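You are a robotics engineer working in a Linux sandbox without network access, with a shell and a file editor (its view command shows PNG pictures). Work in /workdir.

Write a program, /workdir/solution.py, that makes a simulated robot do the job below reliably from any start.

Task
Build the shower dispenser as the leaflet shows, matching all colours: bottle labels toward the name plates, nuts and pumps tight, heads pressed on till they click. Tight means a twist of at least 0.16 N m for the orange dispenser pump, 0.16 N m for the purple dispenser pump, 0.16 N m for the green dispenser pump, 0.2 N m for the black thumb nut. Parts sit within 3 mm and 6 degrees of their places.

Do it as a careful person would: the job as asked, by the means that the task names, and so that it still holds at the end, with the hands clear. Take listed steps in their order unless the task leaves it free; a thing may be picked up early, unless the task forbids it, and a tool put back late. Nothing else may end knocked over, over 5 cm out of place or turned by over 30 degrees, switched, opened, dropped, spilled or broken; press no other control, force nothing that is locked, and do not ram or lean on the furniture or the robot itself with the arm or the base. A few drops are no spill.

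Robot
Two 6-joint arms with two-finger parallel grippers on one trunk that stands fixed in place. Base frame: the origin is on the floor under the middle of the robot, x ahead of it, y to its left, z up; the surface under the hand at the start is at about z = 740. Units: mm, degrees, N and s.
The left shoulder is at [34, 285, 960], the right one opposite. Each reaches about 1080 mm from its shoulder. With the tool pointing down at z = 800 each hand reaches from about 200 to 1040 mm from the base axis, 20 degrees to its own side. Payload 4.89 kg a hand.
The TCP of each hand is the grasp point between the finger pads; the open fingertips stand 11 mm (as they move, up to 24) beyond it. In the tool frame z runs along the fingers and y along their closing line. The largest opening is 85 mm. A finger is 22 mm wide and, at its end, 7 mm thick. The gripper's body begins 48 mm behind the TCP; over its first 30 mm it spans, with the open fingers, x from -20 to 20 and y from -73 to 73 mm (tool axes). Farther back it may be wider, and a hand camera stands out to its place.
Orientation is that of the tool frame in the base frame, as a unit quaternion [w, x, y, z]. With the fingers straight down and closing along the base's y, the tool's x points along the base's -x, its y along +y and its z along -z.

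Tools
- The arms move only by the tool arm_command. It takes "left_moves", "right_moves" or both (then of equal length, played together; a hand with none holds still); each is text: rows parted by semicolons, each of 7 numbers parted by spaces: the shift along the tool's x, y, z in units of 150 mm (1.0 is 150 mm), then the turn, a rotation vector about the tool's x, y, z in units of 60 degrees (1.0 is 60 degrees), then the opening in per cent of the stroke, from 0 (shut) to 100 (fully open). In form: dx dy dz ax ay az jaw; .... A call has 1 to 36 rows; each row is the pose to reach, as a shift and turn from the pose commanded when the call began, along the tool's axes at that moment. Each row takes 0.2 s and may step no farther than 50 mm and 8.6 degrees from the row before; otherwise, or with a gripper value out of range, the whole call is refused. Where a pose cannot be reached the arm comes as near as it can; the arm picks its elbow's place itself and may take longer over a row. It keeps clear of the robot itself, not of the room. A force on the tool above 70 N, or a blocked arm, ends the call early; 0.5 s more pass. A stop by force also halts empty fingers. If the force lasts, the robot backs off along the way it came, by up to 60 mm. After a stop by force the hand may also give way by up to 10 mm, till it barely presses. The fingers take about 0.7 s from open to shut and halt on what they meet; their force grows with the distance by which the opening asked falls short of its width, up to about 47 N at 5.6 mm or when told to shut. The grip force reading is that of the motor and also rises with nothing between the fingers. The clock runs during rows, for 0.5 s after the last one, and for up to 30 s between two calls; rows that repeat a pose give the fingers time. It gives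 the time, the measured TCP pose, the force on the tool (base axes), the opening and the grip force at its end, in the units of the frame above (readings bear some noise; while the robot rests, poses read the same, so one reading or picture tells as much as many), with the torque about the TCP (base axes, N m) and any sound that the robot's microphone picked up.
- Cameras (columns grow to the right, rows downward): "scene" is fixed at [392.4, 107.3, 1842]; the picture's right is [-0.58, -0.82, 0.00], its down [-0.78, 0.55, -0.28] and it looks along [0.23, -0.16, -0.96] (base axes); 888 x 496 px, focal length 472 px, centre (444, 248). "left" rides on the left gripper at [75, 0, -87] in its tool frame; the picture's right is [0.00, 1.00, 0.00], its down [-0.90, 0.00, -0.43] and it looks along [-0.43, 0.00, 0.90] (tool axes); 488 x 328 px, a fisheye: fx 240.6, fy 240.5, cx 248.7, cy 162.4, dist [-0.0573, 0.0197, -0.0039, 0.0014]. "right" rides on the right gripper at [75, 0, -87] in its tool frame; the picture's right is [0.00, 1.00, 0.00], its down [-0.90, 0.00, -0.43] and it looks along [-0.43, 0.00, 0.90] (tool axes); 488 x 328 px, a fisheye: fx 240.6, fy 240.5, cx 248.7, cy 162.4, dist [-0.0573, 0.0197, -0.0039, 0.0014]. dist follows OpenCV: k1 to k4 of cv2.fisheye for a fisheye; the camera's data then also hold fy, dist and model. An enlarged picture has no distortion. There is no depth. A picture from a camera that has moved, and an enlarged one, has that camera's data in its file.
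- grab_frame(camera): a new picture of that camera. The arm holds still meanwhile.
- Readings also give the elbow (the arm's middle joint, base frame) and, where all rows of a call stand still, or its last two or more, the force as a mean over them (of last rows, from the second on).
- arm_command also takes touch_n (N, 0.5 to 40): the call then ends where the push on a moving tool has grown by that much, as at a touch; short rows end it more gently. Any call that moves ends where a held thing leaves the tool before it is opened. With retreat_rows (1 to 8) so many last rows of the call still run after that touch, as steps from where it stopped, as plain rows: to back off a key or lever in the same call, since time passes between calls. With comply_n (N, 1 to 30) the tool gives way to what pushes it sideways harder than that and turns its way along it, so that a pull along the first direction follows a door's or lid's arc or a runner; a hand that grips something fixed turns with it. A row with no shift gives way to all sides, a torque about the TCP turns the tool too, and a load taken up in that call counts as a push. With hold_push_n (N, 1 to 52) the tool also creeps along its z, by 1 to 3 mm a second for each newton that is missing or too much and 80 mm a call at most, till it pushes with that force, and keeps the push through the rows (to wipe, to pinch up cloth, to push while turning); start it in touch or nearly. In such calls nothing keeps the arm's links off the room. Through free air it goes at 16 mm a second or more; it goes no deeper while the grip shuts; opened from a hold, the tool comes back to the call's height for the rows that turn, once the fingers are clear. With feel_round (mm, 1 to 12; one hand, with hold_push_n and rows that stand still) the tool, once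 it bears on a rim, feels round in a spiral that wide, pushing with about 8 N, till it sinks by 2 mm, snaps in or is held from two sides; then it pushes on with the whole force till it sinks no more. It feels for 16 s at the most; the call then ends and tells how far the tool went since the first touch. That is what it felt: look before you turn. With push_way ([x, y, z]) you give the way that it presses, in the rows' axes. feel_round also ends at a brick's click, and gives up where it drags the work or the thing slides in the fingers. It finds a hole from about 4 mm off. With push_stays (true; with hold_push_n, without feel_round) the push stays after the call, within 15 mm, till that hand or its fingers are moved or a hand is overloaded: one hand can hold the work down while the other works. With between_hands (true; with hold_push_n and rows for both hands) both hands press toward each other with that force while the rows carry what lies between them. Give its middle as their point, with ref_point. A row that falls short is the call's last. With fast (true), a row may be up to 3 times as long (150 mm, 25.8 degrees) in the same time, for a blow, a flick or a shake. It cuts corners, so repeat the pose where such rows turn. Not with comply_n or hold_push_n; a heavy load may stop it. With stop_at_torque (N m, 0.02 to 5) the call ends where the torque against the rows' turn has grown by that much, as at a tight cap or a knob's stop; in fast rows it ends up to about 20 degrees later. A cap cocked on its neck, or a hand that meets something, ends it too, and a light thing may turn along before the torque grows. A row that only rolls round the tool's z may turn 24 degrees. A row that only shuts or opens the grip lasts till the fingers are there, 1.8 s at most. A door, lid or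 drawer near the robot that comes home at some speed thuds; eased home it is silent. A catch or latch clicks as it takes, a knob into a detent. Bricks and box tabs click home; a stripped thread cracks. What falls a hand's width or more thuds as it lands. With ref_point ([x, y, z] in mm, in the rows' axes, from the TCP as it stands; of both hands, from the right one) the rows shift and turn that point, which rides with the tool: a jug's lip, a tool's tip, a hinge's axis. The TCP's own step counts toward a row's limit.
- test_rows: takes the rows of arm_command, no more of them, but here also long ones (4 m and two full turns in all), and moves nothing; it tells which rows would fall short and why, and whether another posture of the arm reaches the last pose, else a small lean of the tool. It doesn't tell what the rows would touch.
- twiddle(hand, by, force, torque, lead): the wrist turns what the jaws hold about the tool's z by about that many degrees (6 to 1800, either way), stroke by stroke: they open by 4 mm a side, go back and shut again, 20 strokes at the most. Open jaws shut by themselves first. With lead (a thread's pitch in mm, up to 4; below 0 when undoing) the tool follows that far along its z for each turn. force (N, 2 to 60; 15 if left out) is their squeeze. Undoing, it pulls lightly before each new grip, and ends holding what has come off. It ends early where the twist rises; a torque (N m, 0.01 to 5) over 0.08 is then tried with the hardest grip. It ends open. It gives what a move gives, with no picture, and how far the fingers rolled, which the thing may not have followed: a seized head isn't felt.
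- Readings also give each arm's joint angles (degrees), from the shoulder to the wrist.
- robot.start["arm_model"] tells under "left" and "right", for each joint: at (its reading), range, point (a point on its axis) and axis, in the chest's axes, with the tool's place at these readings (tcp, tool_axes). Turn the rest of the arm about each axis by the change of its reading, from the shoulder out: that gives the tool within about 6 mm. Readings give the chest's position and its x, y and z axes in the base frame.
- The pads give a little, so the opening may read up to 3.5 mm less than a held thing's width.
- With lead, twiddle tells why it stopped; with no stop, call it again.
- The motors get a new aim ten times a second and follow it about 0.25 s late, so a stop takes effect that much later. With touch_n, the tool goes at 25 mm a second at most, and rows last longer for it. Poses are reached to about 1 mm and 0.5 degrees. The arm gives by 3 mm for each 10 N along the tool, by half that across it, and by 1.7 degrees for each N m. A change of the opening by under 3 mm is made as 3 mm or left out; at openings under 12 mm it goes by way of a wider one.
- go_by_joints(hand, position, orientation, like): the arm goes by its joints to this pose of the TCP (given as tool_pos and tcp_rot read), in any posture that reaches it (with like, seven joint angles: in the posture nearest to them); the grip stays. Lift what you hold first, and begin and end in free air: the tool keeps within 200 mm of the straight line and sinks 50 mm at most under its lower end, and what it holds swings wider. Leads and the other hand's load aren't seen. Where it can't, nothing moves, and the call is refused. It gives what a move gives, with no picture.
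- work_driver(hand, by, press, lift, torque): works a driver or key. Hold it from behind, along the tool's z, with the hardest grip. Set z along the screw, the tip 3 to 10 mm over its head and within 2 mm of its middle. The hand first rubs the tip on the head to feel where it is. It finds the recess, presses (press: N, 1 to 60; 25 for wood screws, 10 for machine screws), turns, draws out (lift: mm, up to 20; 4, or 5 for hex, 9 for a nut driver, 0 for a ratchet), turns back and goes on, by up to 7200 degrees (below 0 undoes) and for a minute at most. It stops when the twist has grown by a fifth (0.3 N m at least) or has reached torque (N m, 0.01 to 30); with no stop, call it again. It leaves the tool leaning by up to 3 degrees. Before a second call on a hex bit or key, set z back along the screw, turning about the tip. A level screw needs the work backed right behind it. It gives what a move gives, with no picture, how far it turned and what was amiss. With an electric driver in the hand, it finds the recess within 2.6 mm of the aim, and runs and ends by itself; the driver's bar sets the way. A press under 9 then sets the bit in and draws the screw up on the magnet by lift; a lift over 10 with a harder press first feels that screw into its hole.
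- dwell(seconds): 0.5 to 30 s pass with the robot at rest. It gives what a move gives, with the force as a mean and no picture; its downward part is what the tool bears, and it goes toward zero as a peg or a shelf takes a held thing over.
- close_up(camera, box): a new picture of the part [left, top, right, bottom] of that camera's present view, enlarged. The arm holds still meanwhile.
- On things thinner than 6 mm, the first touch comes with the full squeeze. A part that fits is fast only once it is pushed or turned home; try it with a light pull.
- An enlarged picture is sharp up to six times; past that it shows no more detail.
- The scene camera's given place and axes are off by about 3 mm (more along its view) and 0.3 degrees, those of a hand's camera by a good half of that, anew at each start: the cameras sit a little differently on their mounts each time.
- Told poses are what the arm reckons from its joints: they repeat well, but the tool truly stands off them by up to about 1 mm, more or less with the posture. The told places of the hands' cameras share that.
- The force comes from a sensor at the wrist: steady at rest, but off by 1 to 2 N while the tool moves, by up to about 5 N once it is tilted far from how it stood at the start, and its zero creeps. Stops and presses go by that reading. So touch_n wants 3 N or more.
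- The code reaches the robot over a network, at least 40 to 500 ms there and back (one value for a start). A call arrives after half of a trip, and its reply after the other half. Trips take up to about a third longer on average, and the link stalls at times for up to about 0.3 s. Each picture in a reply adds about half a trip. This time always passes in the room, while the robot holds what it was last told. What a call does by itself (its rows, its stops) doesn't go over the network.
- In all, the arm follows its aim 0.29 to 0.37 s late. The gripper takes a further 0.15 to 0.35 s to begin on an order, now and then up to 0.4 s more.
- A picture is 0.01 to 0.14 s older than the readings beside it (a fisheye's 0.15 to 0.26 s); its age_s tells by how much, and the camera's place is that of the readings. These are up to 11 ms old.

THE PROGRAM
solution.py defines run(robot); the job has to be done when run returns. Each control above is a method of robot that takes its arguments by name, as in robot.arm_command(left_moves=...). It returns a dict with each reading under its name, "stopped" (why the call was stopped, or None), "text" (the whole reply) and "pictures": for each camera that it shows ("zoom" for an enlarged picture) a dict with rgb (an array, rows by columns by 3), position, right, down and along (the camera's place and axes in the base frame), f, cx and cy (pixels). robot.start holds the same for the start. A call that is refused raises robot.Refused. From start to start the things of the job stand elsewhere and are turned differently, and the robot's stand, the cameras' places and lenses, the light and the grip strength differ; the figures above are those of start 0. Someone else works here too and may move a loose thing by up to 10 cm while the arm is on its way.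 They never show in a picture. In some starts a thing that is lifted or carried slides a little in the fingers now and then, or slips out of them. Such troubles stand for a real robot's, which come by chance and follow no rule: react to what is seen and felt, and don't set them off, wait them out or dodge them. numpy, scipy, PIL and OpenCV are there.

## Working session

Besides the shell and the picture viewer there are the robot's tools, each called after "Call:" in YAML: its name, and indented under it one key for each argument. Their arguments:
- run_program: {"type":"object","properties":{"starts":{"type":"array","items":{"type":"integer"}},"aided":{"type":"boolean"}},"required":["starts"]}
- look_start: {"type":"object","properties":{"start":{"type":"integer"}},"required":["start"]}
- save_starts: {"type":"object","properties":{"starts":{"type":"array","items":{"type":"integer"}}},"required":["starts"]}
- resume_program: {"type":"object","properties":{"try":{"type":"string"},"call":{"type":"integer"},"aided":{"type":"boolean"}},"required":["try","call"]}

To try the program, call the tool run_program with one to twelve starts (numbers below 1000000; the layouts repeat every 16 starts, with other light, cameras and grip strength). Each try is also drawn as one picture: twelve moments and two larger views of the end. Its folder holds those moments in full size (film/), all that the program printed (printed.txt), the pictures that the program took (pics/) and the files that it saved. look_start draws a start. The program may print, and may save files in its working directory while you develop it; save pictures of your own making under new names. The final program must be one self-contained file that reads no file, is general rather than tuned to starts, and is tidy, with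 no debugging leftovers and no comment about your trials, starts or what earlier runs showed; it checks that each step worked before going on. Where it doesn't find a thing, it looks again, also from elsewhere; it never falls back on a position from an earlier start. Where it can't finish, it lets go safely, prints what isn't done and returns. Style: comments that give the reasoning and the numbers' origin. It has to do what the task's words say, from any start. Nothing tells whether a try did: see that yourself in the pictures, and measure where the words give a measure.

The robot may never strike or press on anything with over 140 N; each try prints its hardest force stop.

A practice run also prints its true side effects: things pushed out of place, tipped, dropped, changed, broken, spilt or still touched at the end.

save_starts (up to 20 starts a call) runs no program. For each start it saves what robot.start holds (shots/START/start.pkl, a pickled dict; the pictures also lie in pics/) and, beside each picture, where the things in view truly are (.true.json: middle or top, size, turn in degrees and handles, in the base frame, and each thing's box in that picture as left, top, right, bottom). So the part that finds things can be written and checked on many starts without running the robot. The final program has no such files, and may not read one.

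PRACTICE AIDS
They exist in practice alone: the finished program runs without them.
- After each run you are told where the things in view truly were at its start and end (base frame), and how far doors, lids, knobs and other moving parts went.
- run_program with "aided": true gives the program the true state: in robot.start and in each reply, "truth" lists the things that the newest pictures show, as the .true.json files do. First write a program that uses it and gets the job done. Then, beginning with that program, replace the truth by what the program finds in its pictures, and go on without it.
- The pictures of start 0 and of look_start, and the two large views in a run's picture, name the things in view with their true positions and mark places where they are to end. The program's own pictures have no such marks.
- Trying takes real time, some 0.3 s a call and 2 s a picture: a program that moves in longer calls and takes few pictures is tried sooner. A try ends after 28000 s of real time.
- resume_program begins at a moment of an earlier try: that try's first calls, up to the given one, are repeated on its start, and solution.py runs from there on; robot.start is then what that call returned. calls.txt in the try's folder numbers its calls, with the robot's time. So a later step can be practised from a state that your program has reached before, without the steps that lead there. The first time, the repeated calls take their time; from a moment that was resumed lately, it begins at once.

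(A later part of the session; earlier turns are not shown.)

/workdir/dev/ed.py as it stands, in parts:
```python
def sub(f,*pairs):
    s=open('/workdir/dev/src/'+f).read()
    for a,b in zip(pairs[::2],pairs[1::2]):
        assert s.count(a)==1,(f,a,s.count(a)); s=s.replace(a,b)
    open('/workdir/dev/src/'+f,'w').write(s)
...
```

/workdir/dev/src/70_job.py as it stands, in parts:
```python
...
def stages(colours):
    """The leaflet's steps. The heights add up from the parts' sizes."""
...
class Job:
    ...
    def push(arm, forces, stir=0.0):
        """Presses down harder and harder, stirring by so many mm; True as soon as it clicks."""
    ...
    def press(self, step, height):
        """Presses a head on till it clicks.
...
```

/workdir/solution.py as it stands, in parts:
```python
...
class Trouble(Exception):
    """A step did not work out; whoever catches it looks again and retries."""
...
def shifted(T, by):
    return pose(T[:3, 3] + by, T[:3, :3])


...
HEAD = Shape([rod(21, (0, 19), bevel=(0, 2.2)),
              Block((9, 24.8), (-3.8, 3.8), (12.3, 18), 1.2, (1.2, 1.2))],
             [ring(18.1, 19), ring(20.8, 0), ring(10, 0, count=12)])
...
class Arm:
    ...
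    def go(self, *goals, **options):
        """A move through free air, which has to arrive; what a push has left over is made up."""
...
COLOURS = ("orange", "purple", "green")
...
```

```bash
cd /workdir/dev; ls; cat build.sh; wc -l src/*.py; grep -n "def fit_part" -A75 src/70_job.py
```

```text
build.sh
cases.py
data.py
dbg.py
dbg2.py
dev.txt
drop.py
dry.py
e1.py
e2.py
e3.py
e4.py
e5.py
ed.py
heads.py
hooks.py
mc.py
mont.py
rep.py
replay.py
resume.py
spy.py
src
state_0.pkl
t_cal.py
t_chg.py
t_metal.py
t_scene.py
t_watch.py
truth0.json
x0.py
#!/bin/bash
# build.sh [extra dev files]: the sources, then whatever overrides them for an experiment
cd /workdir/dev; cat src/*.py "$@" > ../solution.py; python3 -m py_compile ../solution.py && wc -l ../solution.py
   122 src/00_head.py
   224 src/10_shapes.py
   164 src/20_arm.py
   368 src/30_view.py
   262 src/40_recognise.py
   326 src/50_plan.py
   434 src/60_bench.py
   511 src/70_job.py
  2411 total
461:    def fit_part(self, step):
462-        """One attempt at a step, from wherever an earlier one has left the part."""
463-        if step.name not in self.bench.fitted:
464-            if not self.place(step):
465-                return
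466-            self.fasten(step, STAND_OFF.get(step.shape, 0), 0.0)
467-        elif step.shape in STAND_OFF:
468-            self.fasten(step, *self.inspect(step)[:2])
469-        height, turned, tilt = self.inspect(step)
470-        # The task allows 3 mm and 6 degrees; the rest is kept for the error of the measure.
471-        if step.shape in STAND_OFF and (height > 2.5 or abs(turned) > 4.5 or tilt > 5):
472-            raise Trouble(f"it is {height:.1f} mm high, turned by {turned:.0f} and tilted by {tilt:.0f} degrees")
473-        self.done.add(step.name)
474-
475-    def open_steps(self):
476-        """The steps still to do, stage by stage."""
477-        remaining = ([step for step in stage if step.name not in self.done] for stage in self.stages)
478-        return [steps for steps in remaining if steps]
479-
480-    def assemble(self):
481-        """Works through the stages. Within one the order is free, so a troublesome part waits its turn."""
482-        attempts, troubles = collections.Counter(), collections.Counter()
483-        while self.open_steps():
484-            steps = [s for s in self.open_steps()[0] if troubles[s.name] < 7 and attempts[s.name] < 20]
485-            if not steps:
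486-                raise Trouble("the stages that follow build on this one")
487-            step = min(steps, key=lambda s: troubles[s.name])
488-            attempts[step.name] += 1
489-            try:
490-                self.fit_part(step)
491-            except SETBACKS as trouble:
492-                print(f"{step.name}: {trouble}")
493-                troubles[step.name] += 1
494-                self.recover(step)
495-
496-    def build(self):
497-        self.bench.take_bearings()
498-        self.stages = stages(self.bench.colours)
499-        self.bench.survey([(BOTTLE, colour) for colour in COLOURS])
500-        self.assemble()
501-
502-
503-def run(robot):
504-    job = Job(robot)
505-    try:
506-        job.build()
507-    except SETBACKS as trouble:
508-        print(trouble)
509-    job.bench.withdraw()
510-    undone = [step.name for step in itertools.chain(*job.open_steps())]
511-    print("Not done: " + ", ".join(undone) if undone else "The dispenser is built.")
```

```bash
cd /workdir/dev; cat src/00_head.py src/70_job.py
```

```text
"""Builds the three-bottle shower dispenser of the leaflet.

Order of the leaflet: bottles, spacer tubes, lock bar, thumb nuts, pumps, heads.
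Each part is found by fitting its shape to pictures of the hand cameras, gripped where the
hand has room, measured again in the fingers, fitted by touch and then checked.

Units: mm, degrees, N, N m. A pose is a 4 x 4 matrix in the robot's base frame.
"""
import collections
import contextlib
import copy
import functools
import heapq
import itertools
import re

import cv2
import numpy as np
from scipy.spatial.transform import Rotation


class Trouble(Exception):
    """A step did not work out; whoever catches it looks again and retries."""


# A picture that shows too little can also make a fit fail in its arithmetic.
SETBACKS = (Trouble, ValueError, cv2.error)


# ---------------------------------------------------------------------------------------------
# Poses
# ---------------------------------------------------------------------------------------------

X, Y, Z = np.eye(3)
DOWN = np.diag([-1.0, 1.0, -1.0])  # fingers down, closing along y, camera on the robot's side


def vec(*values):
    return np.array(values, float)


def norm(v):
    return float(np.linalg.norm(v))


def unit(v):
    return v / max(norm(v), 1e-9)


def wrap(angle, period=360.0):
    return (angle + period / 2) % period - period / 2


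def turn(rotvec):
    """Rotation matrix of a rotation vector in degrees."""
    return cv2.Rodrigues(np.radians(np.asarray(rotvec, float)))[0]


def turn_of(R):
    """Rotation vector, in degrees, of a rotation matrix."""
    return np.degrees(Rotation.from_matrix(R).as_rotvec())


def swing(a, b):
    """The smallest turn (rotation vector) that takes the unit vector a to b."""
    axis = np.cross(a, b)
    angle = np.degrees(np.arctan2(norm(axis), a @ b))
    return angle * (unit(axis) if norm(axis) > 1e-9 else X)


def pose(p=(0, 0, 0), R=None):
    T = np.eye(4)
    T[:3, 3] = p
    if R is not None:
        T[:3, :3] = R
    return T


def upright(p, yaw=0.0):
    return pose(p, turn(yaw * Z))


def inverse(T):
    return pose(-T[:3, :3].T @ T[:3, 3], T[:3, :3].T)


def apply(T, points):
    return np.asarray(points, float) @ T[:3, :3].T + T[:3, 3]


def shifted(T, by):
    return pose(T[:3, 3] + by, T[:3, :3])


def at_height(T, z):
    return shifted(T, (z - T[2, 3]) * Z)


def tilt_of(T):
    """Angle between a thing's own z and the vertical."""
    return float(np.degrees(np.arccos(np.clip(T[2, 2], -1, 1))))


def heading(v):
    return float(np.degrees(np.arctan2(v[1], v[0])))


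def yaw_of(T):
    """Heading of a thing's own x once the thing is set upright the shortest way."""
    return heading(turn(swing(T[:3, 2], Z)) @ T[:3, 0])


def tool_down(p, yaw=0.0, lean=(0, 0, 0)):
    """A tool pose: fingers down, turned by yaw, then leant about a level rotation vector."""
    return pose(p, turn(lean) @ turn(yaw * Z) @ DOWN)


def yaw_and_lean(T):
    lean = swing(-Z, T[:3, 2])
    return heading(-(turn(-lean) @ T[:3, 0])), lean


# ---------------------------------------------------------------------------------------------
# Handling the parts
# ---------------------------------------------------------------------------------------------

TOUCH = 5.0  # N; the force reading is off by up to 2 N while the tool moves
# A nut or a pump meets its thread this far over its seat, and a head its catch.
STAND_OFF = {NUT: 7.0, PUMP: 6.0, HEAD: 6.0}
# Pitch, and the twist to reach: the 0.2 and 0.16 N m asked for, with 40 % in hand.
THREADS = {NUT: (1.25, 0.28), PUMP: (3.0, 0.23)}
# The turns about its axis that leave a part the same; the others are round.
ALIKE = {BOTTLE: (0,), HEAD: (0,), BAR: (0, 180)}
# How far the hand may lean on a part that it fits.
LEANS = {BOTTLE: 30, SPACER: 75, BAR: 15, NUT: 0, PUMP: 75, HEAD: 15}
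# Where to try again when a part comes down on a rim: two rings, a chamfer's width apart.
RETRIES = [r * turn(a * Z) @ X for r, step in ((1.4, 60), (2.8, 36)) for a in range(0, 360, step)]

# seat is the part's pose in the bracket's frame; mate names the step whose part it goes on.
Step = collections.namedtuple("Step", "name shape colour seat mate")


def stages(colours):
    """The leaflet's steps. The heights add up from the parts' sizes."""
    bays, studs = list(zip(colours, BAY_Y)), list(zip(("left", "right"), STUD_Y))
    return [
        [Step(f"{c} bottle", BOTTLE, c, upright((0, y, 5), 180), None) for c, y in bays],
        [Step(f"{side} spacer", SPACER, None, upright((0, y, 5)), None) for side, y in studs[::-1]],
        [Step("lock bar", BAR, None, upright((0, 0, 100)), None)],
        [Step(f"{side} nut", NUT, "black", upright((0, y, 108)), None) for side, y in studs],
        [Step(f"{c} pump", PUMP, c, upright((0, y, 113)), f"{c} bottle") for c, y in bays],
        [Step(f"{c} head", HEAD, c, upright((0, y, 138), 180), f"{c} pump") for c, y in bays],
    ]


def is_seated(seen, part):
    """Whether a thing as seen counts as being where a fitted part belongs.

    What is screwed or pressed on may be fast there, so it has to be plainly off to count as loose.
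    """
    off, aside = inverse(part.T) @ seen.T, norm((seen.middle - part.middle)[:2])
    if part.shape in STAND_OFF:
        return aside < 5 and tilt_of(off) < 20 and -4 < off[2, 3] < STAND_OFF[part.shape] + 6
    turned = abs(yaw_of(off)) if part.shape in ALIKE else 0
    return max(aside, off[2, 3]) < 2.8 and max(tilt_of(off), turned) < 5  # the task allows 3 and 6


class Hold:
    """A part in a hand."""

    def __init__(self, arm, thing, grip):
        self.arm, self.thing, self.grip = arm, thing, grip
        # The pads have drawn the part to the middle and squared it; the rest is as it lay.
        seen, planned = inverse(arm.T) @ thing.T, inverse(grip.G)
        self.part = pose(planned[:3, 3] + (seen - planned)[:3, 3] * (1, 0, 1), planned[:3, :3])
        self.sighted = None  # the part's pose in the hand as the camera has it

    @property
    def firm(self):
        """The opening may read 3.5 mm under a held part's width."""
        return -self.grip.give < self.arm.width - self.grip.width < 3

    def check(self):
        if not self.firm:
            raise Trouble(f"the fingers stand at {self.arm.width:.1f} mm, not on the part")

    def watch(self):
        """Looks whether the part has slid or swung between the pads since the last look."""
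        self.check()
        T = self.arm.T
        thing = self.thing.at(T @ (self.part if self.sighted is None else self.sighted))
        views = [self.arm.look(ball(thing.middle, thing.shape.radius + 14)).behind([])]
        pads = apply(T, (tip_reach(self.grip.width) - 6) * Z)
        if self.sighted is None:
            self.sighted = inverse(T) @ fit(thing, views, ways_to_slip(thing, T, pads), (1.5, 1, 1, 0.8)).T
        else:
            slip = inverse(T) @ after_slip(thing, views, T, pads).T @ inverse(self.sighted)
            self.part, self.sighted = slip @ self.part, slip @ self.sighted

    def tool_for(self, goal):
        return goal @ inverse(self.part)

    @property
    def load(self):
        return apply(self.part, self.thing.shape.skin)


class Job:
    def __init__(self, robot):
        self.bench = Bench(robot)
        self.hold = None
        self.stages, self.done = stages(COLOURS), set()

    def in_place(self, step):
        return Thing(step.shape, self.bench.bracket.T @ step.seat, step.colour)

    # -- Picking up and putting down ----------------------------------------------------------

    def plan(self, thing, pinches, lean, goals, lay=UPRIGHT, step=COARSE):
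        bench = self.bench
        ground, others = bench.ground(), bench.others(thing)
        obstacles = Obstacles(ground + others)
        things = [thing]
        if thing.shape is SPACER and tilt_of(thing.T) > 45 and lay == UPRIGHT:  # either end may become the top
            things.append(thing.at(thing.T @ pose(2 * SPACER.bulk, turn(180 * Y))))
        options = [(cost, (t, grip)) for t in things
                   for cost, grip in grips(t, obstacles, pinches, lean, lay, step)]
        return plan_move(bench.arms, ground, others, bench.floor, options, goals)

    def pick(self, plan, listed):
        """Takes the thing as planned; listed is its entry on the map."""
        bench, (arm, thing, grip, opening, _, draw) = self.bench, plan
        back = max(grip.back, draw)
        bench.take_note(listed)
        bench.travel(arm, backed_off(thing.T @ grip.G, back), opening)
        # A last look, unless the rack hides it: someone may have moved it while the arm was on its way.
        view = arm.look(ball(thing.middle, thing.shape.radius + 16)).behind(bench.others(listed))
        if not draw or view.shows(thing.points).mean() > 0.6:
            thing = fit(slide(thing, [view], (3, 3, 0), 0.6)[0], [view], ON_TABLE, (1.5, 1, 1, 0.8))
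            painted = paint_on(thing, view) if thing.colour else None
            if support(thing, [view]) < 0.4 or (painted is not None and painted < 0.3):
                bench.replace(listed, None)
                raise Trouble("it is no longer there")
        self.reach_in(arm, thing.T @ grip.G, back)
        bench.replace(listed, None)
        arm.set_jaw(0)
        self.hold = Hold(arm, thing, grip)
        if not self.hold.firm:
            arm.mishaps.append(arm.T)
        if draw and not arm.move(backed_off(arm.T, draw), touch_n=2 * TOUCH):
            self.let_go()
            raise Trouble("it does not come out")
        self.hold.watch()

    @staticmethod
    def reach_in(arm, T, back):
        """Takes the open fingers round a part, ready to stop if they meet anything."""
        arm.go(backed_off(T, back))
        arm.move(T, touch_n=TOUCH)
        if norm(arm.T[:3, 3] - T[:3, 3]) > 2.5:
            arm.mishaps.append(T)
            arm.go(backed_off(T, back))
            raise Trouble("the fingers did not get round it")

    def carry(self, goal):
        """Takes the held part to over its goal."""
        hold = self.hold
        self.bench.travel(hold.arm, hold.tool_for(goal), load=hold.load)
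        hold.watch()

    def lower(self, goal, reach=4.0):
        """Lets the held part down till it touches; gives its height over the goal."""
        arm, T = self.hold.arm, self.hold.tool_for(goal)
        arm.go(at_height(T, max(arm.T[2, 3], T[2, 3])))
        if arm.T[2, 3] < T[2, 3] + 12 or arm.move(shifted(T, 10 * Z), touch_n=TOUCH):
            arm.move(shifted(T, -reach * Z), step=1.5, touch_n=TOUCH)
        self.hold.check()
        return arm.T[2, 3] - T[2, 3]

    def let_go(self):
        hold, self.hold = self.hold, None
        hold.arm.set_jaw(max(hold.grip.width, hold.arm.width) + LET_GO)
        hold.arm.go(backed_off(hold.arm.T, hold.grip.back))

    def put_down(self, goal):
        self.carry(goal)
        self.lower(goal, reach=8)
        self.bench.loose.append(self.hold.thing.at(self.hold.arm.T @ self.hold.part))
        self.let_go()

    def insert(self, goal):
        """Lets the held part down into its place, trying round it if it lands on a rim."""
        arm = self.hold.arm
        for aside in [np.zeros(3)] + RETRIES:
            if self.lower(shifted(goal, aside)) < 3.0:
                return
            arm.go(shifted(arm.T, 4 * Z))
            self.hold.watch()
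        raise Trouble("it does not go in")

    def free_spots(self, thing):
        """Places on the board with room round them, the roomiest and nearest first."""
        bench = self.bench
        spots = apply(bench.board, [(x, side * y, 0) for x in (-110, -60, -10)
                                    for y in range(170, 340, 40) for side in (1, -1)])
        room = Obstacles(bench.others(thing)).gaps(spots + 20 * Z, 90.0)
        costs = 90 - room + np.linalg.norm(spots - thing.middle, axis=1) / 10
        return spots[np.argsort(costs)[:3]]

    def move_aside(self, thing, lay, step=COARSE):
        """Takes a part to a free spot and puts it down in a given way; False if it can't be done."""
        spots = self.free_spots(thing)

        def goals(grip):
            R, lying = turn(swing(grip.up, Z)), abs(grip.up[2]) < 0.8
            R = turn(-heading(R @ (Z if lying else X)) * Z) @ R
            for (rank, spot), yaw in itertools.product(enumerate(spots), range(0, 360, 30)):
                # A part with its top toward the robot is taken with the hand leaning that way.
                yield 4 * rank + lying * abs(yaw - 180) / 6, resting(thing.shape, turn(yaw * Z) @ R, spot, spot[2])

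        pinches, lean = (rough_pinches(thing, step), 60) if lay == AS_IT_LIES else (PINCHES[thing.shape], 165)
        plan = self.plan(thing, pinches, lean, goals, lay, step)
        if plan:
            self.pick(plan, thing)
            self.put_down(plan.goal)
        return bool(plan)

    def shove(self, thing):
        """Pushes a part out of a tight spot with the shut fingertips; False if it can't be done."""
        bench = self.bench
        plan = plan_shove(bench.arms, bench.ground(), bench.others(thing), bench.floor, thing)
        if plan:
            arm, T, way = plan
            bench.take_note(thing)
            bench.travel(arm, backed_off(T, 50), opening=0)
            arm.mishaps.append(T)  # should it take a second shove, that is made another way
            if arm.move(T, touch_n=TOUCH):
                arm.move(shifted(T, way), touch_n=20)  # the bar, the heaviest, slides at about 10 N
                gone = max(norm((arm.T - T)[:3, 3]) - Obstacles([thing]).hand_gap(T, 0), 0)
                bench.replace(thing, thing.at(shifted(thing.T, gone * unit(way))))
            arm.go(backed_off(arm.T, 50))
            arm.way_in = []
        return bool(plan)

    def rearrange(self, thing):
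        """Stands a part up at a free spot, or else does what comes nearest to that."""
        lays = {PUMP: (ON_ITS_SIDE,), BAR: (UPRIGHT,)}.get(thing.shape, (UPRIGHT, ON_ITS_SIDE))
        if not (any(self.move_aside(thing, lay) for lay in (*lays, AS_IT_LIES))
                or self.shove(thing) or self.move_aside(thing, AS_IT_LIES, FINE)):
            raise Trouble("there is no room to take it")

    def free_hand(self, step):
        """Sets down what the hand still holds after a step has failed."""
        bench, hold = self.bench, self.hold
        loose = step.name not in bench.fitted
        if loose and hold.firm:
            home = hold.thing.T
            if step.shape is SPACER or bench.on_bracket(hold.thing):  # a peg is as hard to hit as a stud
                home = upright(self.free_spots(hold.thing)[0], yaw_of(hold.arm.T @ hold.part))
            with contextlib.suppress(Trouble):
                self.put_down(home)
        if self.hold and loose and hold.firm:  # no way home: down to whatever lies under it
            drop = apply(hold.arm.T, hold.load)[:, 2].min() - bench.floor + BOARD_THICK
            with contextlib.suppress(Trouble):
                hold.arm.move(shifted(hold.arm.T, -drop * Z), touch_n=TOUCH)
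        if self.hold:
            with contextlib.suppress(Trouble):
                self.let_go()

    def recover(self, step):
        """Frees the hand, and finds a lost part: till it is on the map, a hand might run into it."""
        bench, hold = self.bench, self.hold
        kind, seated = (step.shape, step.colour), self.in_place(step)
        if hold:
            over_seat = norm((hold.arm.T @ hold.part - seated.T)[:2, 3]) < 25
            self.free_hand(step)
            if over_seat and kind in bench.missing() and step.name not in bench.fitted:
                bench.fitted[step.name] = seated  # it may have fallen in
                with contextlib.suppress(*SETBACKS):
                    self.inspect(step)
        if kind in bench.missing():
            with contextlib.suppress(*SETBACKS):
                bench.survey([kind])
        # Till the bar holds them, the bottles may have been knocked: they get another look.
        if hold and "lock bar" not in bench.fitted and not any(map(bench.on_bracket, bench.loose)):
            self.done -= {bottle.name for bottle in self.stages[0]}

    # -- Fitting ------------------------------------------------------------------------------

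    def measure_seat(self, arm, step):
        """Where a part has to go, as this arm sees it."""
        bench = self.bench
        nominal = self.in_place(step).T
        mate = bench.fitted.get(step.mate, bench.bracket)
        whole = step.shape in (BOTTLE, BAR)
        top = apply(bench.bracket.T, (*step.seat[:2, 3], max(STUD_TOP, step.seat[2, 3]) - 2))
        views = bench.study(arm, mate.points if whole else ball(top, 8), mate)
        ways = ON_TABLE if whole else FREE[:, :2]
        seen = fit(slide(mate, views, (3, 3, 0), 0.5)[0], views, ways, (1.2, 1, 0.8, 0.8))
        if support(seen, views) < 0.4:
            raise Trouble("its place is not to be seen")
        if whole:
            bench.bracket = seen
        if step.mate:
            return pose((*seen.T[:2, 3], nominal[2, 3]), nominal[:3, :3])
        return seen.T @ step.seat

    def adopt(self, thing):
        """Lists a loose thing as fitted if it is on its seat: the whole might come up with it."""
        for step in itertools.chain(*self.stages):
            part = self.in_place(step)
            if (part.shape, part.colour) == (thing.shape, thing.colour) and is_seated(thing, part):
                self.bench.replace(thing, None)
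                self.bench.fitted[step.name] = part
                return True
        return False

    def place(self, step):
        """Takes a part to its place, and keeps hold of it.

        False if it was there already, or lay so badly that it has only been set down better.
        """
        bench, nominal = self.bench, self.in_place(step).T
        thing = bench.locate(step.shape, step.colour, nominal[:3, 3])
        if step.shape in STAND_OFF and self.adopt(thing):
            return False
        stand_off = STAND_OFF.get(step.shape, 0) * Z
        spins = [upright((0, 0, 0), a) for a in ALIKE.get(step.shape, range(0, 360, 30))]
        pinches = [pinch for pinch in PINCHES[step.shape] if pinch.cost == 0]
        plan = self.plan(thing, pinches, LEANS[step.shape],
                         lambda grip: [(0, shifted(nominal, stand_off) @ spin) for spin in spins])
        if not plan:
            self.rearrange(thing)
            return False
        seat = self.measure_seat(plan.arm, step)
        goal = seat @ inverse(nominal) @ plan.goal
        self.pick(plan, thing)
        self.carry(goal)
        self.insert(goal)
        bench.fitted[step.name] = Thing(step.shape, seat, step.colour)
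        return True

    def stance_over(self, step, height, opening, yaws=(0, -45, 45, -90, 90)):
        """An arm and an upright tool pose, with the fingertips this high on a fitted part."""
        bench = self.bench
        part = bench.fitted[step.name]
        obstacles = Obstacles(bench.others(part))
        tcp = part.T[:3, 3] + (height + tip_reach(opening)) * Z
        stances = [(arm, tool_down(tcp, yaw)) for arm in bench.arms for yaw in yaws]
        stances = [(arm, T) for arm, T in stances
                   if arm.reaches(shifted(T, 45 * Z)) and obstacles.hand_gap(T, opening + LET_GO) > 1]
        if not stances:
            raise Trouble("no hand gets at it")
        return min(stances, key=lambda s: norm(s[0].T[:3, 3] - tcp) + abs(s[0].solve(s[1]).roll)
                   + 10 * s[0].dislike(s[1]))

    def regrip(self, step, height, **options):
        """Puts the open fingers upright round a part that stands this far over its seat."""
        pinch = PINCHES[step.shape][0]
        arm, T = self.stance_over(step, height + 3.5, pinch.width, **options)
        part = self.bench.fitted[step.name]
        grip = Grip(inverse(shifted(part.T, height * Z)) @ T, pinch.width, pinch.give, Z, 45)
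        self.bench.travel(arm, backed_off(T, grip.back), pinch.width + LET_GO)
        self.reach_in(arm, T, grip.back)
        self.hold = Hold(arm, part.at(T @ inverse(grip.G)), grip)

    def twiddle(self, by, lead, **options):
        """Turns what the hand is round; gives the degrees that the fingers rolled."""
        arm = self.hold.arm
        arm.call("twiddle", hand=arm.side, by=by, force=15, lead=lead, **options)
        arm.jaw = min(arm.width, FULL_OPEN)
        rolled = re.search(r"fingers rolled: (-?[\d.]+)", arm.text)
        return float(rolled[1]) if rolled else 0.0

    def tighten(self, step, height):
        """Screws a nut or pump down till the twist is reached."""
        lead, torque = THREADS[step.shape]
        hold = self.hold
        if hold:
            tips = apply(inverse(hold.part), tip_reach(hold.grip.width) * Z)
            if tilt_of(hold.part) < 176 or norm(tips[:2]) > 2 or tips[2] > 7:
                self.let_go()  # the wrist has to turn about the part's axis, with a full grip
        if not self.hold:
            self.regrip(step, height)
        left = 1.6 * 360 * STAND_OFF[step.shape] / lead
        while left > 0:
            left -= max(self.twiddle(1800, lead, torque=torque), 200)
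            if "rose to the torque" in self.hold.arm.text:
                return self.let_go()
            if self.hold.arm.stopped:
                break
        self.let_go()
        raise Trouble("it does not get tight")

    @staticmethod
    def push(arm, forces, stir=0.0):
        """Presses down harder and harder, stirring by so many mm; True as soon as it clicks."""
        arm.heard = ""
        for force in forces:
            rows = [(shifted(arm.T, stir * turn(a * Z) @ X), arm.jaw) for a in range(0, 420, 60)]
            arm.play(rows + [(arm.T, arm.jaw)], hold_push_n=force, push_way=(-arm.T[2, :3]).tolist())
            if "snap" in arm.heard:
                return True
        return False

    def press(self, step, height):
        """Presses a head on till it clicks.

        The grip keeps it straight till it sticks on its stem, which takes 20 N. The grip slides
        at about 30 N, so the rest is for the shut fingertips.
        """
        if self.hold:
            arm, seated = self.hold.arm, self.hold.tool_for(self.bench.fitted[step.name].T)
            clicked = self.push(arm, [16])
            if not clicked and (arm.T - seated)[2, 3] > STAND_OFF[HEAD] + 0.8:  # on the stem's rim
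                clicked = self.push(arm, (10, 10), stir=1.5)
            clicked = clicked or self.push(arm, (21, 26))
            self.let_go()
            if clicked:
                return
        arm, T = self.stance_over(step, HEAD.points[:, 2].max() + height, 0)
        self.bench.travel(arm, shifted(T, 15 * Z), opening=0)
        arm.move(shifted(T, -5 * Z), step=2.0, touch_n=TOUCH)
        self.push(arm, (22, 30, 38, 46, 52))
        arm.go(shifted(T, 25 * Z))

    def align(self, step, height, turned):
        """Turns a head back on its stem, with less twist than would loosen the pump."""
        yaw = yaw_of(self.bench.fitted[step.name].T) + turned
        self.regrip(step, height, yaws=[yaw + a + b for a in (0, 180) for b in (0, -20, 20)])
        arm = self.hold.arm
        arm.set_jaw(0)
        self.hold.check()
        arm.move(pose(arm.T[:3, 3], turn(-turned * Z) @ arm.T[:3, :3]), stop_at_torque=0.12)
        self.let_go()

    def sight(self, part, views):
        """A fitted part as these views show it, or None.

        Two views tell the tilt of a small part poorly, so a tilt has to fit clearly better than none.
        """
        guesses = [part.at(part.T @ upright(up * Z, yaw))
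                   for up in np.arange(0, STAND_OFF.get(part.shape, 0) + 3, 2)
                   for yaw in ((0, -12, 12) if part.shape is HEAD else (0,))]
        fits = [(fit(guess, views, ways, CLOSING_IN[2:]), handicap)
                for guess in guesses for ways, handicap in ((LEVEL, 0), (FREE, 0.03))]
        seen = max(fits, key=lambda f: support(f[0], views) - f[1])[0]
        if plain_to_see(seen, views):
            return seen
        return recognise(part.shape, part.colour, views, part.middle, self.bench.ground() + self.bench.others(part))

    def inspect(self, step):
        """Looks at a fitted part; gives its height over its seat, its turn and its tilt.

        A part that two looks from different sides find gone, or askew, is no longer listed as fitted.
        """
        bench, views, askew = self.bench, [], None
        part = bench.fitted[step.name]
        for _ in range(2):
            views = bench.study(bench.nearest_arm(part.middle), part.points, part, views)[-2:]
            seen = self.sight(part, views)
            if seen and is_seated(seen, part) and not (
                    step.shape is BOTTLE and any((sign or 0) > 0.2 for sign in label_signs(seen, views)[1:])):
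                off = inverse(part.T) @ seen.T
                return off[2, 3], yaw_of(off) if step.shape in ALIKE else 0.0, tilt_of(off)
            askew = seen or askew
        del bench.fitted[step.name]
        bench.replace(None, askew)
        raise Trouble("it sits askew" if askew else "it is not in its place")

    def fasten(self, step, height, turned):
        """Does what a part needs once it is on its seat, and leaves it."""
        if step.shape in THREADS:
            self.tighten(step, height)
        elif step.shape is HEAD:
            if abs(turned) > 3:
                self.align(step, height, turned)
            if height > 1.5:
                self.press(step, height)
        else:
            self.let_go()

    def fit_part(self, step):
        """One attempt at a step, from wherever an earlier one has left the part."""
        if step.name not in self.bench.fitted:
            if not self.place(step):
                return
            self.fasten(step, STAND_OFF.get(step.shape, 0), 0.0)
        elif step.shape in STAND_OFF:
            self.fasten(step, *self.inspect(step)[:2])
        height, turned, tilt = self.inspect(step)
        # The task allows 3 mm and 6 degrees; the rest is kept for the error of the measure.
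        if step.shape in STAND_OFF and (height > 2.5 or abs(turned) > 4.5 or tilt > 5):
            raise Trouble(f"it is {height:.1f} mm high, turned by {turned:.0f} and tilted by {tilt:.0f} degrees")
        self.done.add(step.name)

    def open_steps(self):
        """The steps still to do, stage by stage."""
        remaining = ([step for step in stage if step.name not in self.done] for stage in self.stages)
        return [steps for steps in remaining if steps]

    def assemble(self):
        """Works through the stages. Within one the order is free, so a troublesome part waits its turn."""
        attempts, troubles = collections.Counter(), collections.Counter()
        while self.open_steps():
            steps = [s for s in self.open_steps()[0] if troubles[s.name] < 7 and attempts[s.name] < 20]
            if not steps:
                raise Trouble("the stages that follow build on this one")
            step = min(steps, key=lambda s: troubles[s.name])
            attempts[step.name] += 1
            try:
                self.fit_part(step)
            except SETBACKS as trouble:
                print(f"{step.name}: {trouble}")
                troubles[step.name] += 1
                self.recover(step)

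    def build(self):
        self.bench.take_bearings()
        self.stages = stages(self.bench.colours)
        self.bench.survey([(BOTTLE, colour) for colour in COLOURS])
        self.assemble()


def run(robot):
    job = Job(robot)
    try:
        job.build()
    except SETBACKS as trouble:
        print(trouble)
    job.bench.withdraw()
    undone = [step.name for step in itertools.chain(*job.open_steps())]
    print("Not done: " + ", ".join(undone) if undone else "The dispenser is built.")
```

```bash
cd /workdir/dev; cp -r src /tmp/src_pre_click; cat ed.py | head -30; cat > /tmp/e.py <<'EOF'
from ed import *
sub("70_job.py",
'''        self.stages, self.done = stages(COLOURS), set()
''','''        self.stages, self.done = stages(COLOURS), set()
        self.clicked = set()  # the heads that were heard to click
''',
'''        """Presses a head on till it clicks.

''','''        """Presses a head on till it clicks; False if no click is heard.

''',
'''            if clicked:
                return
        arm, T = self.stance_over''','''            if clicked:
                return True
        arm, T = self.stance_over''',
'''        self.push(arm, (22, 30, 38, 46, 52))
        arm.go(shifted(T, 25 * Z))
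''','''        clicked = self.push(arm, (22, 30, 38, 46, 52))
        arm.go(shifted(T, 25 * Z))
        return clicked
''',
'''            if height > 1.5:
                self.press(step, height)
''','''            if (height > 1.5 or step.name not in self.clicked) and self.press(step, height):
                self.clicked.add(step.name)
''',
'''        self.done.add(step.name)

    def open_steps''','''        if step.shape is HEAD and step.name not in self.clicked and height > 1.5:  # 3 mm short of the catch
            raise Trouble("it has not clicked")
        self.done.add(step.name)

    def open_steps''')
EOF
PYTHONPATH=. python3 /tmp/e.py; diff -r /tmp/src_pre_click src; ./build.sh; awk 'length>116' ../solution.py | head; grep -nE "spy|hook|dev\.txt|open\(|pickle|truth|debug|TODO|trial|start [0-9]" ../solution.py
```

```text
def sub(f,*pairs):
    s=open('/workdir/dev/src/'+f).read()
    for a,b in zip(pairs[::2],pairs[1::2]):
        assert s.count(a)==1,(f,a,s.count(a)); s=s.replace(a,b)
    open('/workdir/dev/src/'+f,'w').write(s)
def cut(f,a,b,new):
    s=open('/workdir/dev/src/'+f).read(); i=s.index(a); j=s.index(b,i) if b else len(s)
    open('/workdir/dev/src/'+f,'w').write(s[:i]+new+s[j:])
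diff -r /tmp/src_pre_click/70_job.py src/70_job.py
90a91
>         self.clicked = set()  # the heads that were heard to click
385c386
<         """Presses a head on till it clicks.
---
>         """Presses a head on till it clicks; False if no click is heard.
398c399
<                 return
---
>                 return True
402c403
<         self.push(arm, (22, 30, 38, 46, 52))
---
>         clicked = self.push(arm, (22, 30, 38, 46, 52))
403a405
>         return clicked
456,457c458,459
<             if height > 1.5:
<                 self.press(step, height)
---
>             if (height > 1.5 or step.name not in self.clicked) and self.press(step, height):
>                 self.clicked.add(step.name)
472a475,476
>         if step.shape is HEAD and step.name not in self.clicked and height > 1.5:  # 3 mm short of the catch
>             raise Trouble("it has not clicked")
2415 ../solution.py
```

```bash
cd /workdir/dev; timeout 550 python3 dry.py 0,5 2>&1 | tail -12; cp ../solution.py /tmp/solution_030.py; cp -r src /tmp/src_030; md5sum ../solution.py
```

```text
   (added hidden head)
start 0 [635. -90.]
      black nut left w 26 open 42 tip [-0.8  5.9  4.5] yaw/lean -116 55 -> -22 0 tilt 55->0
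   done 14 clock 828 cpu 24
start 5 [735.  10.]
      None spacer left w 15 open 31 tip [-3.8  1.  69.5] yaw/lean -15 15 -> -75 15 tilt 0->0
      black nut left w 26 open 42 tip [ 0.8 -2.9  9. ] yaw/lean 49 15 -> -0 0 tilt 90->90
      black nut left w 26 open 42 tip [ 1.1 -4.2 13.4] yaw/lean -0 30 -> 15 60 tilt 90->0
      orange pump right w 33 open 49 tip [-6.7 -1.8  6.7] yaw/lean 15 15 -> 15 15 tilt 0->0
      purple head right w 21 open 37 tip [-9.5 -2.6  7.5] yaw/lean 165 15 -> 15 15 tilt 0->0
   done 14 clock 882 cpu 22
ae8ceceb0d1fb58441b5c1eb663f4b0c  ../solution.py
```

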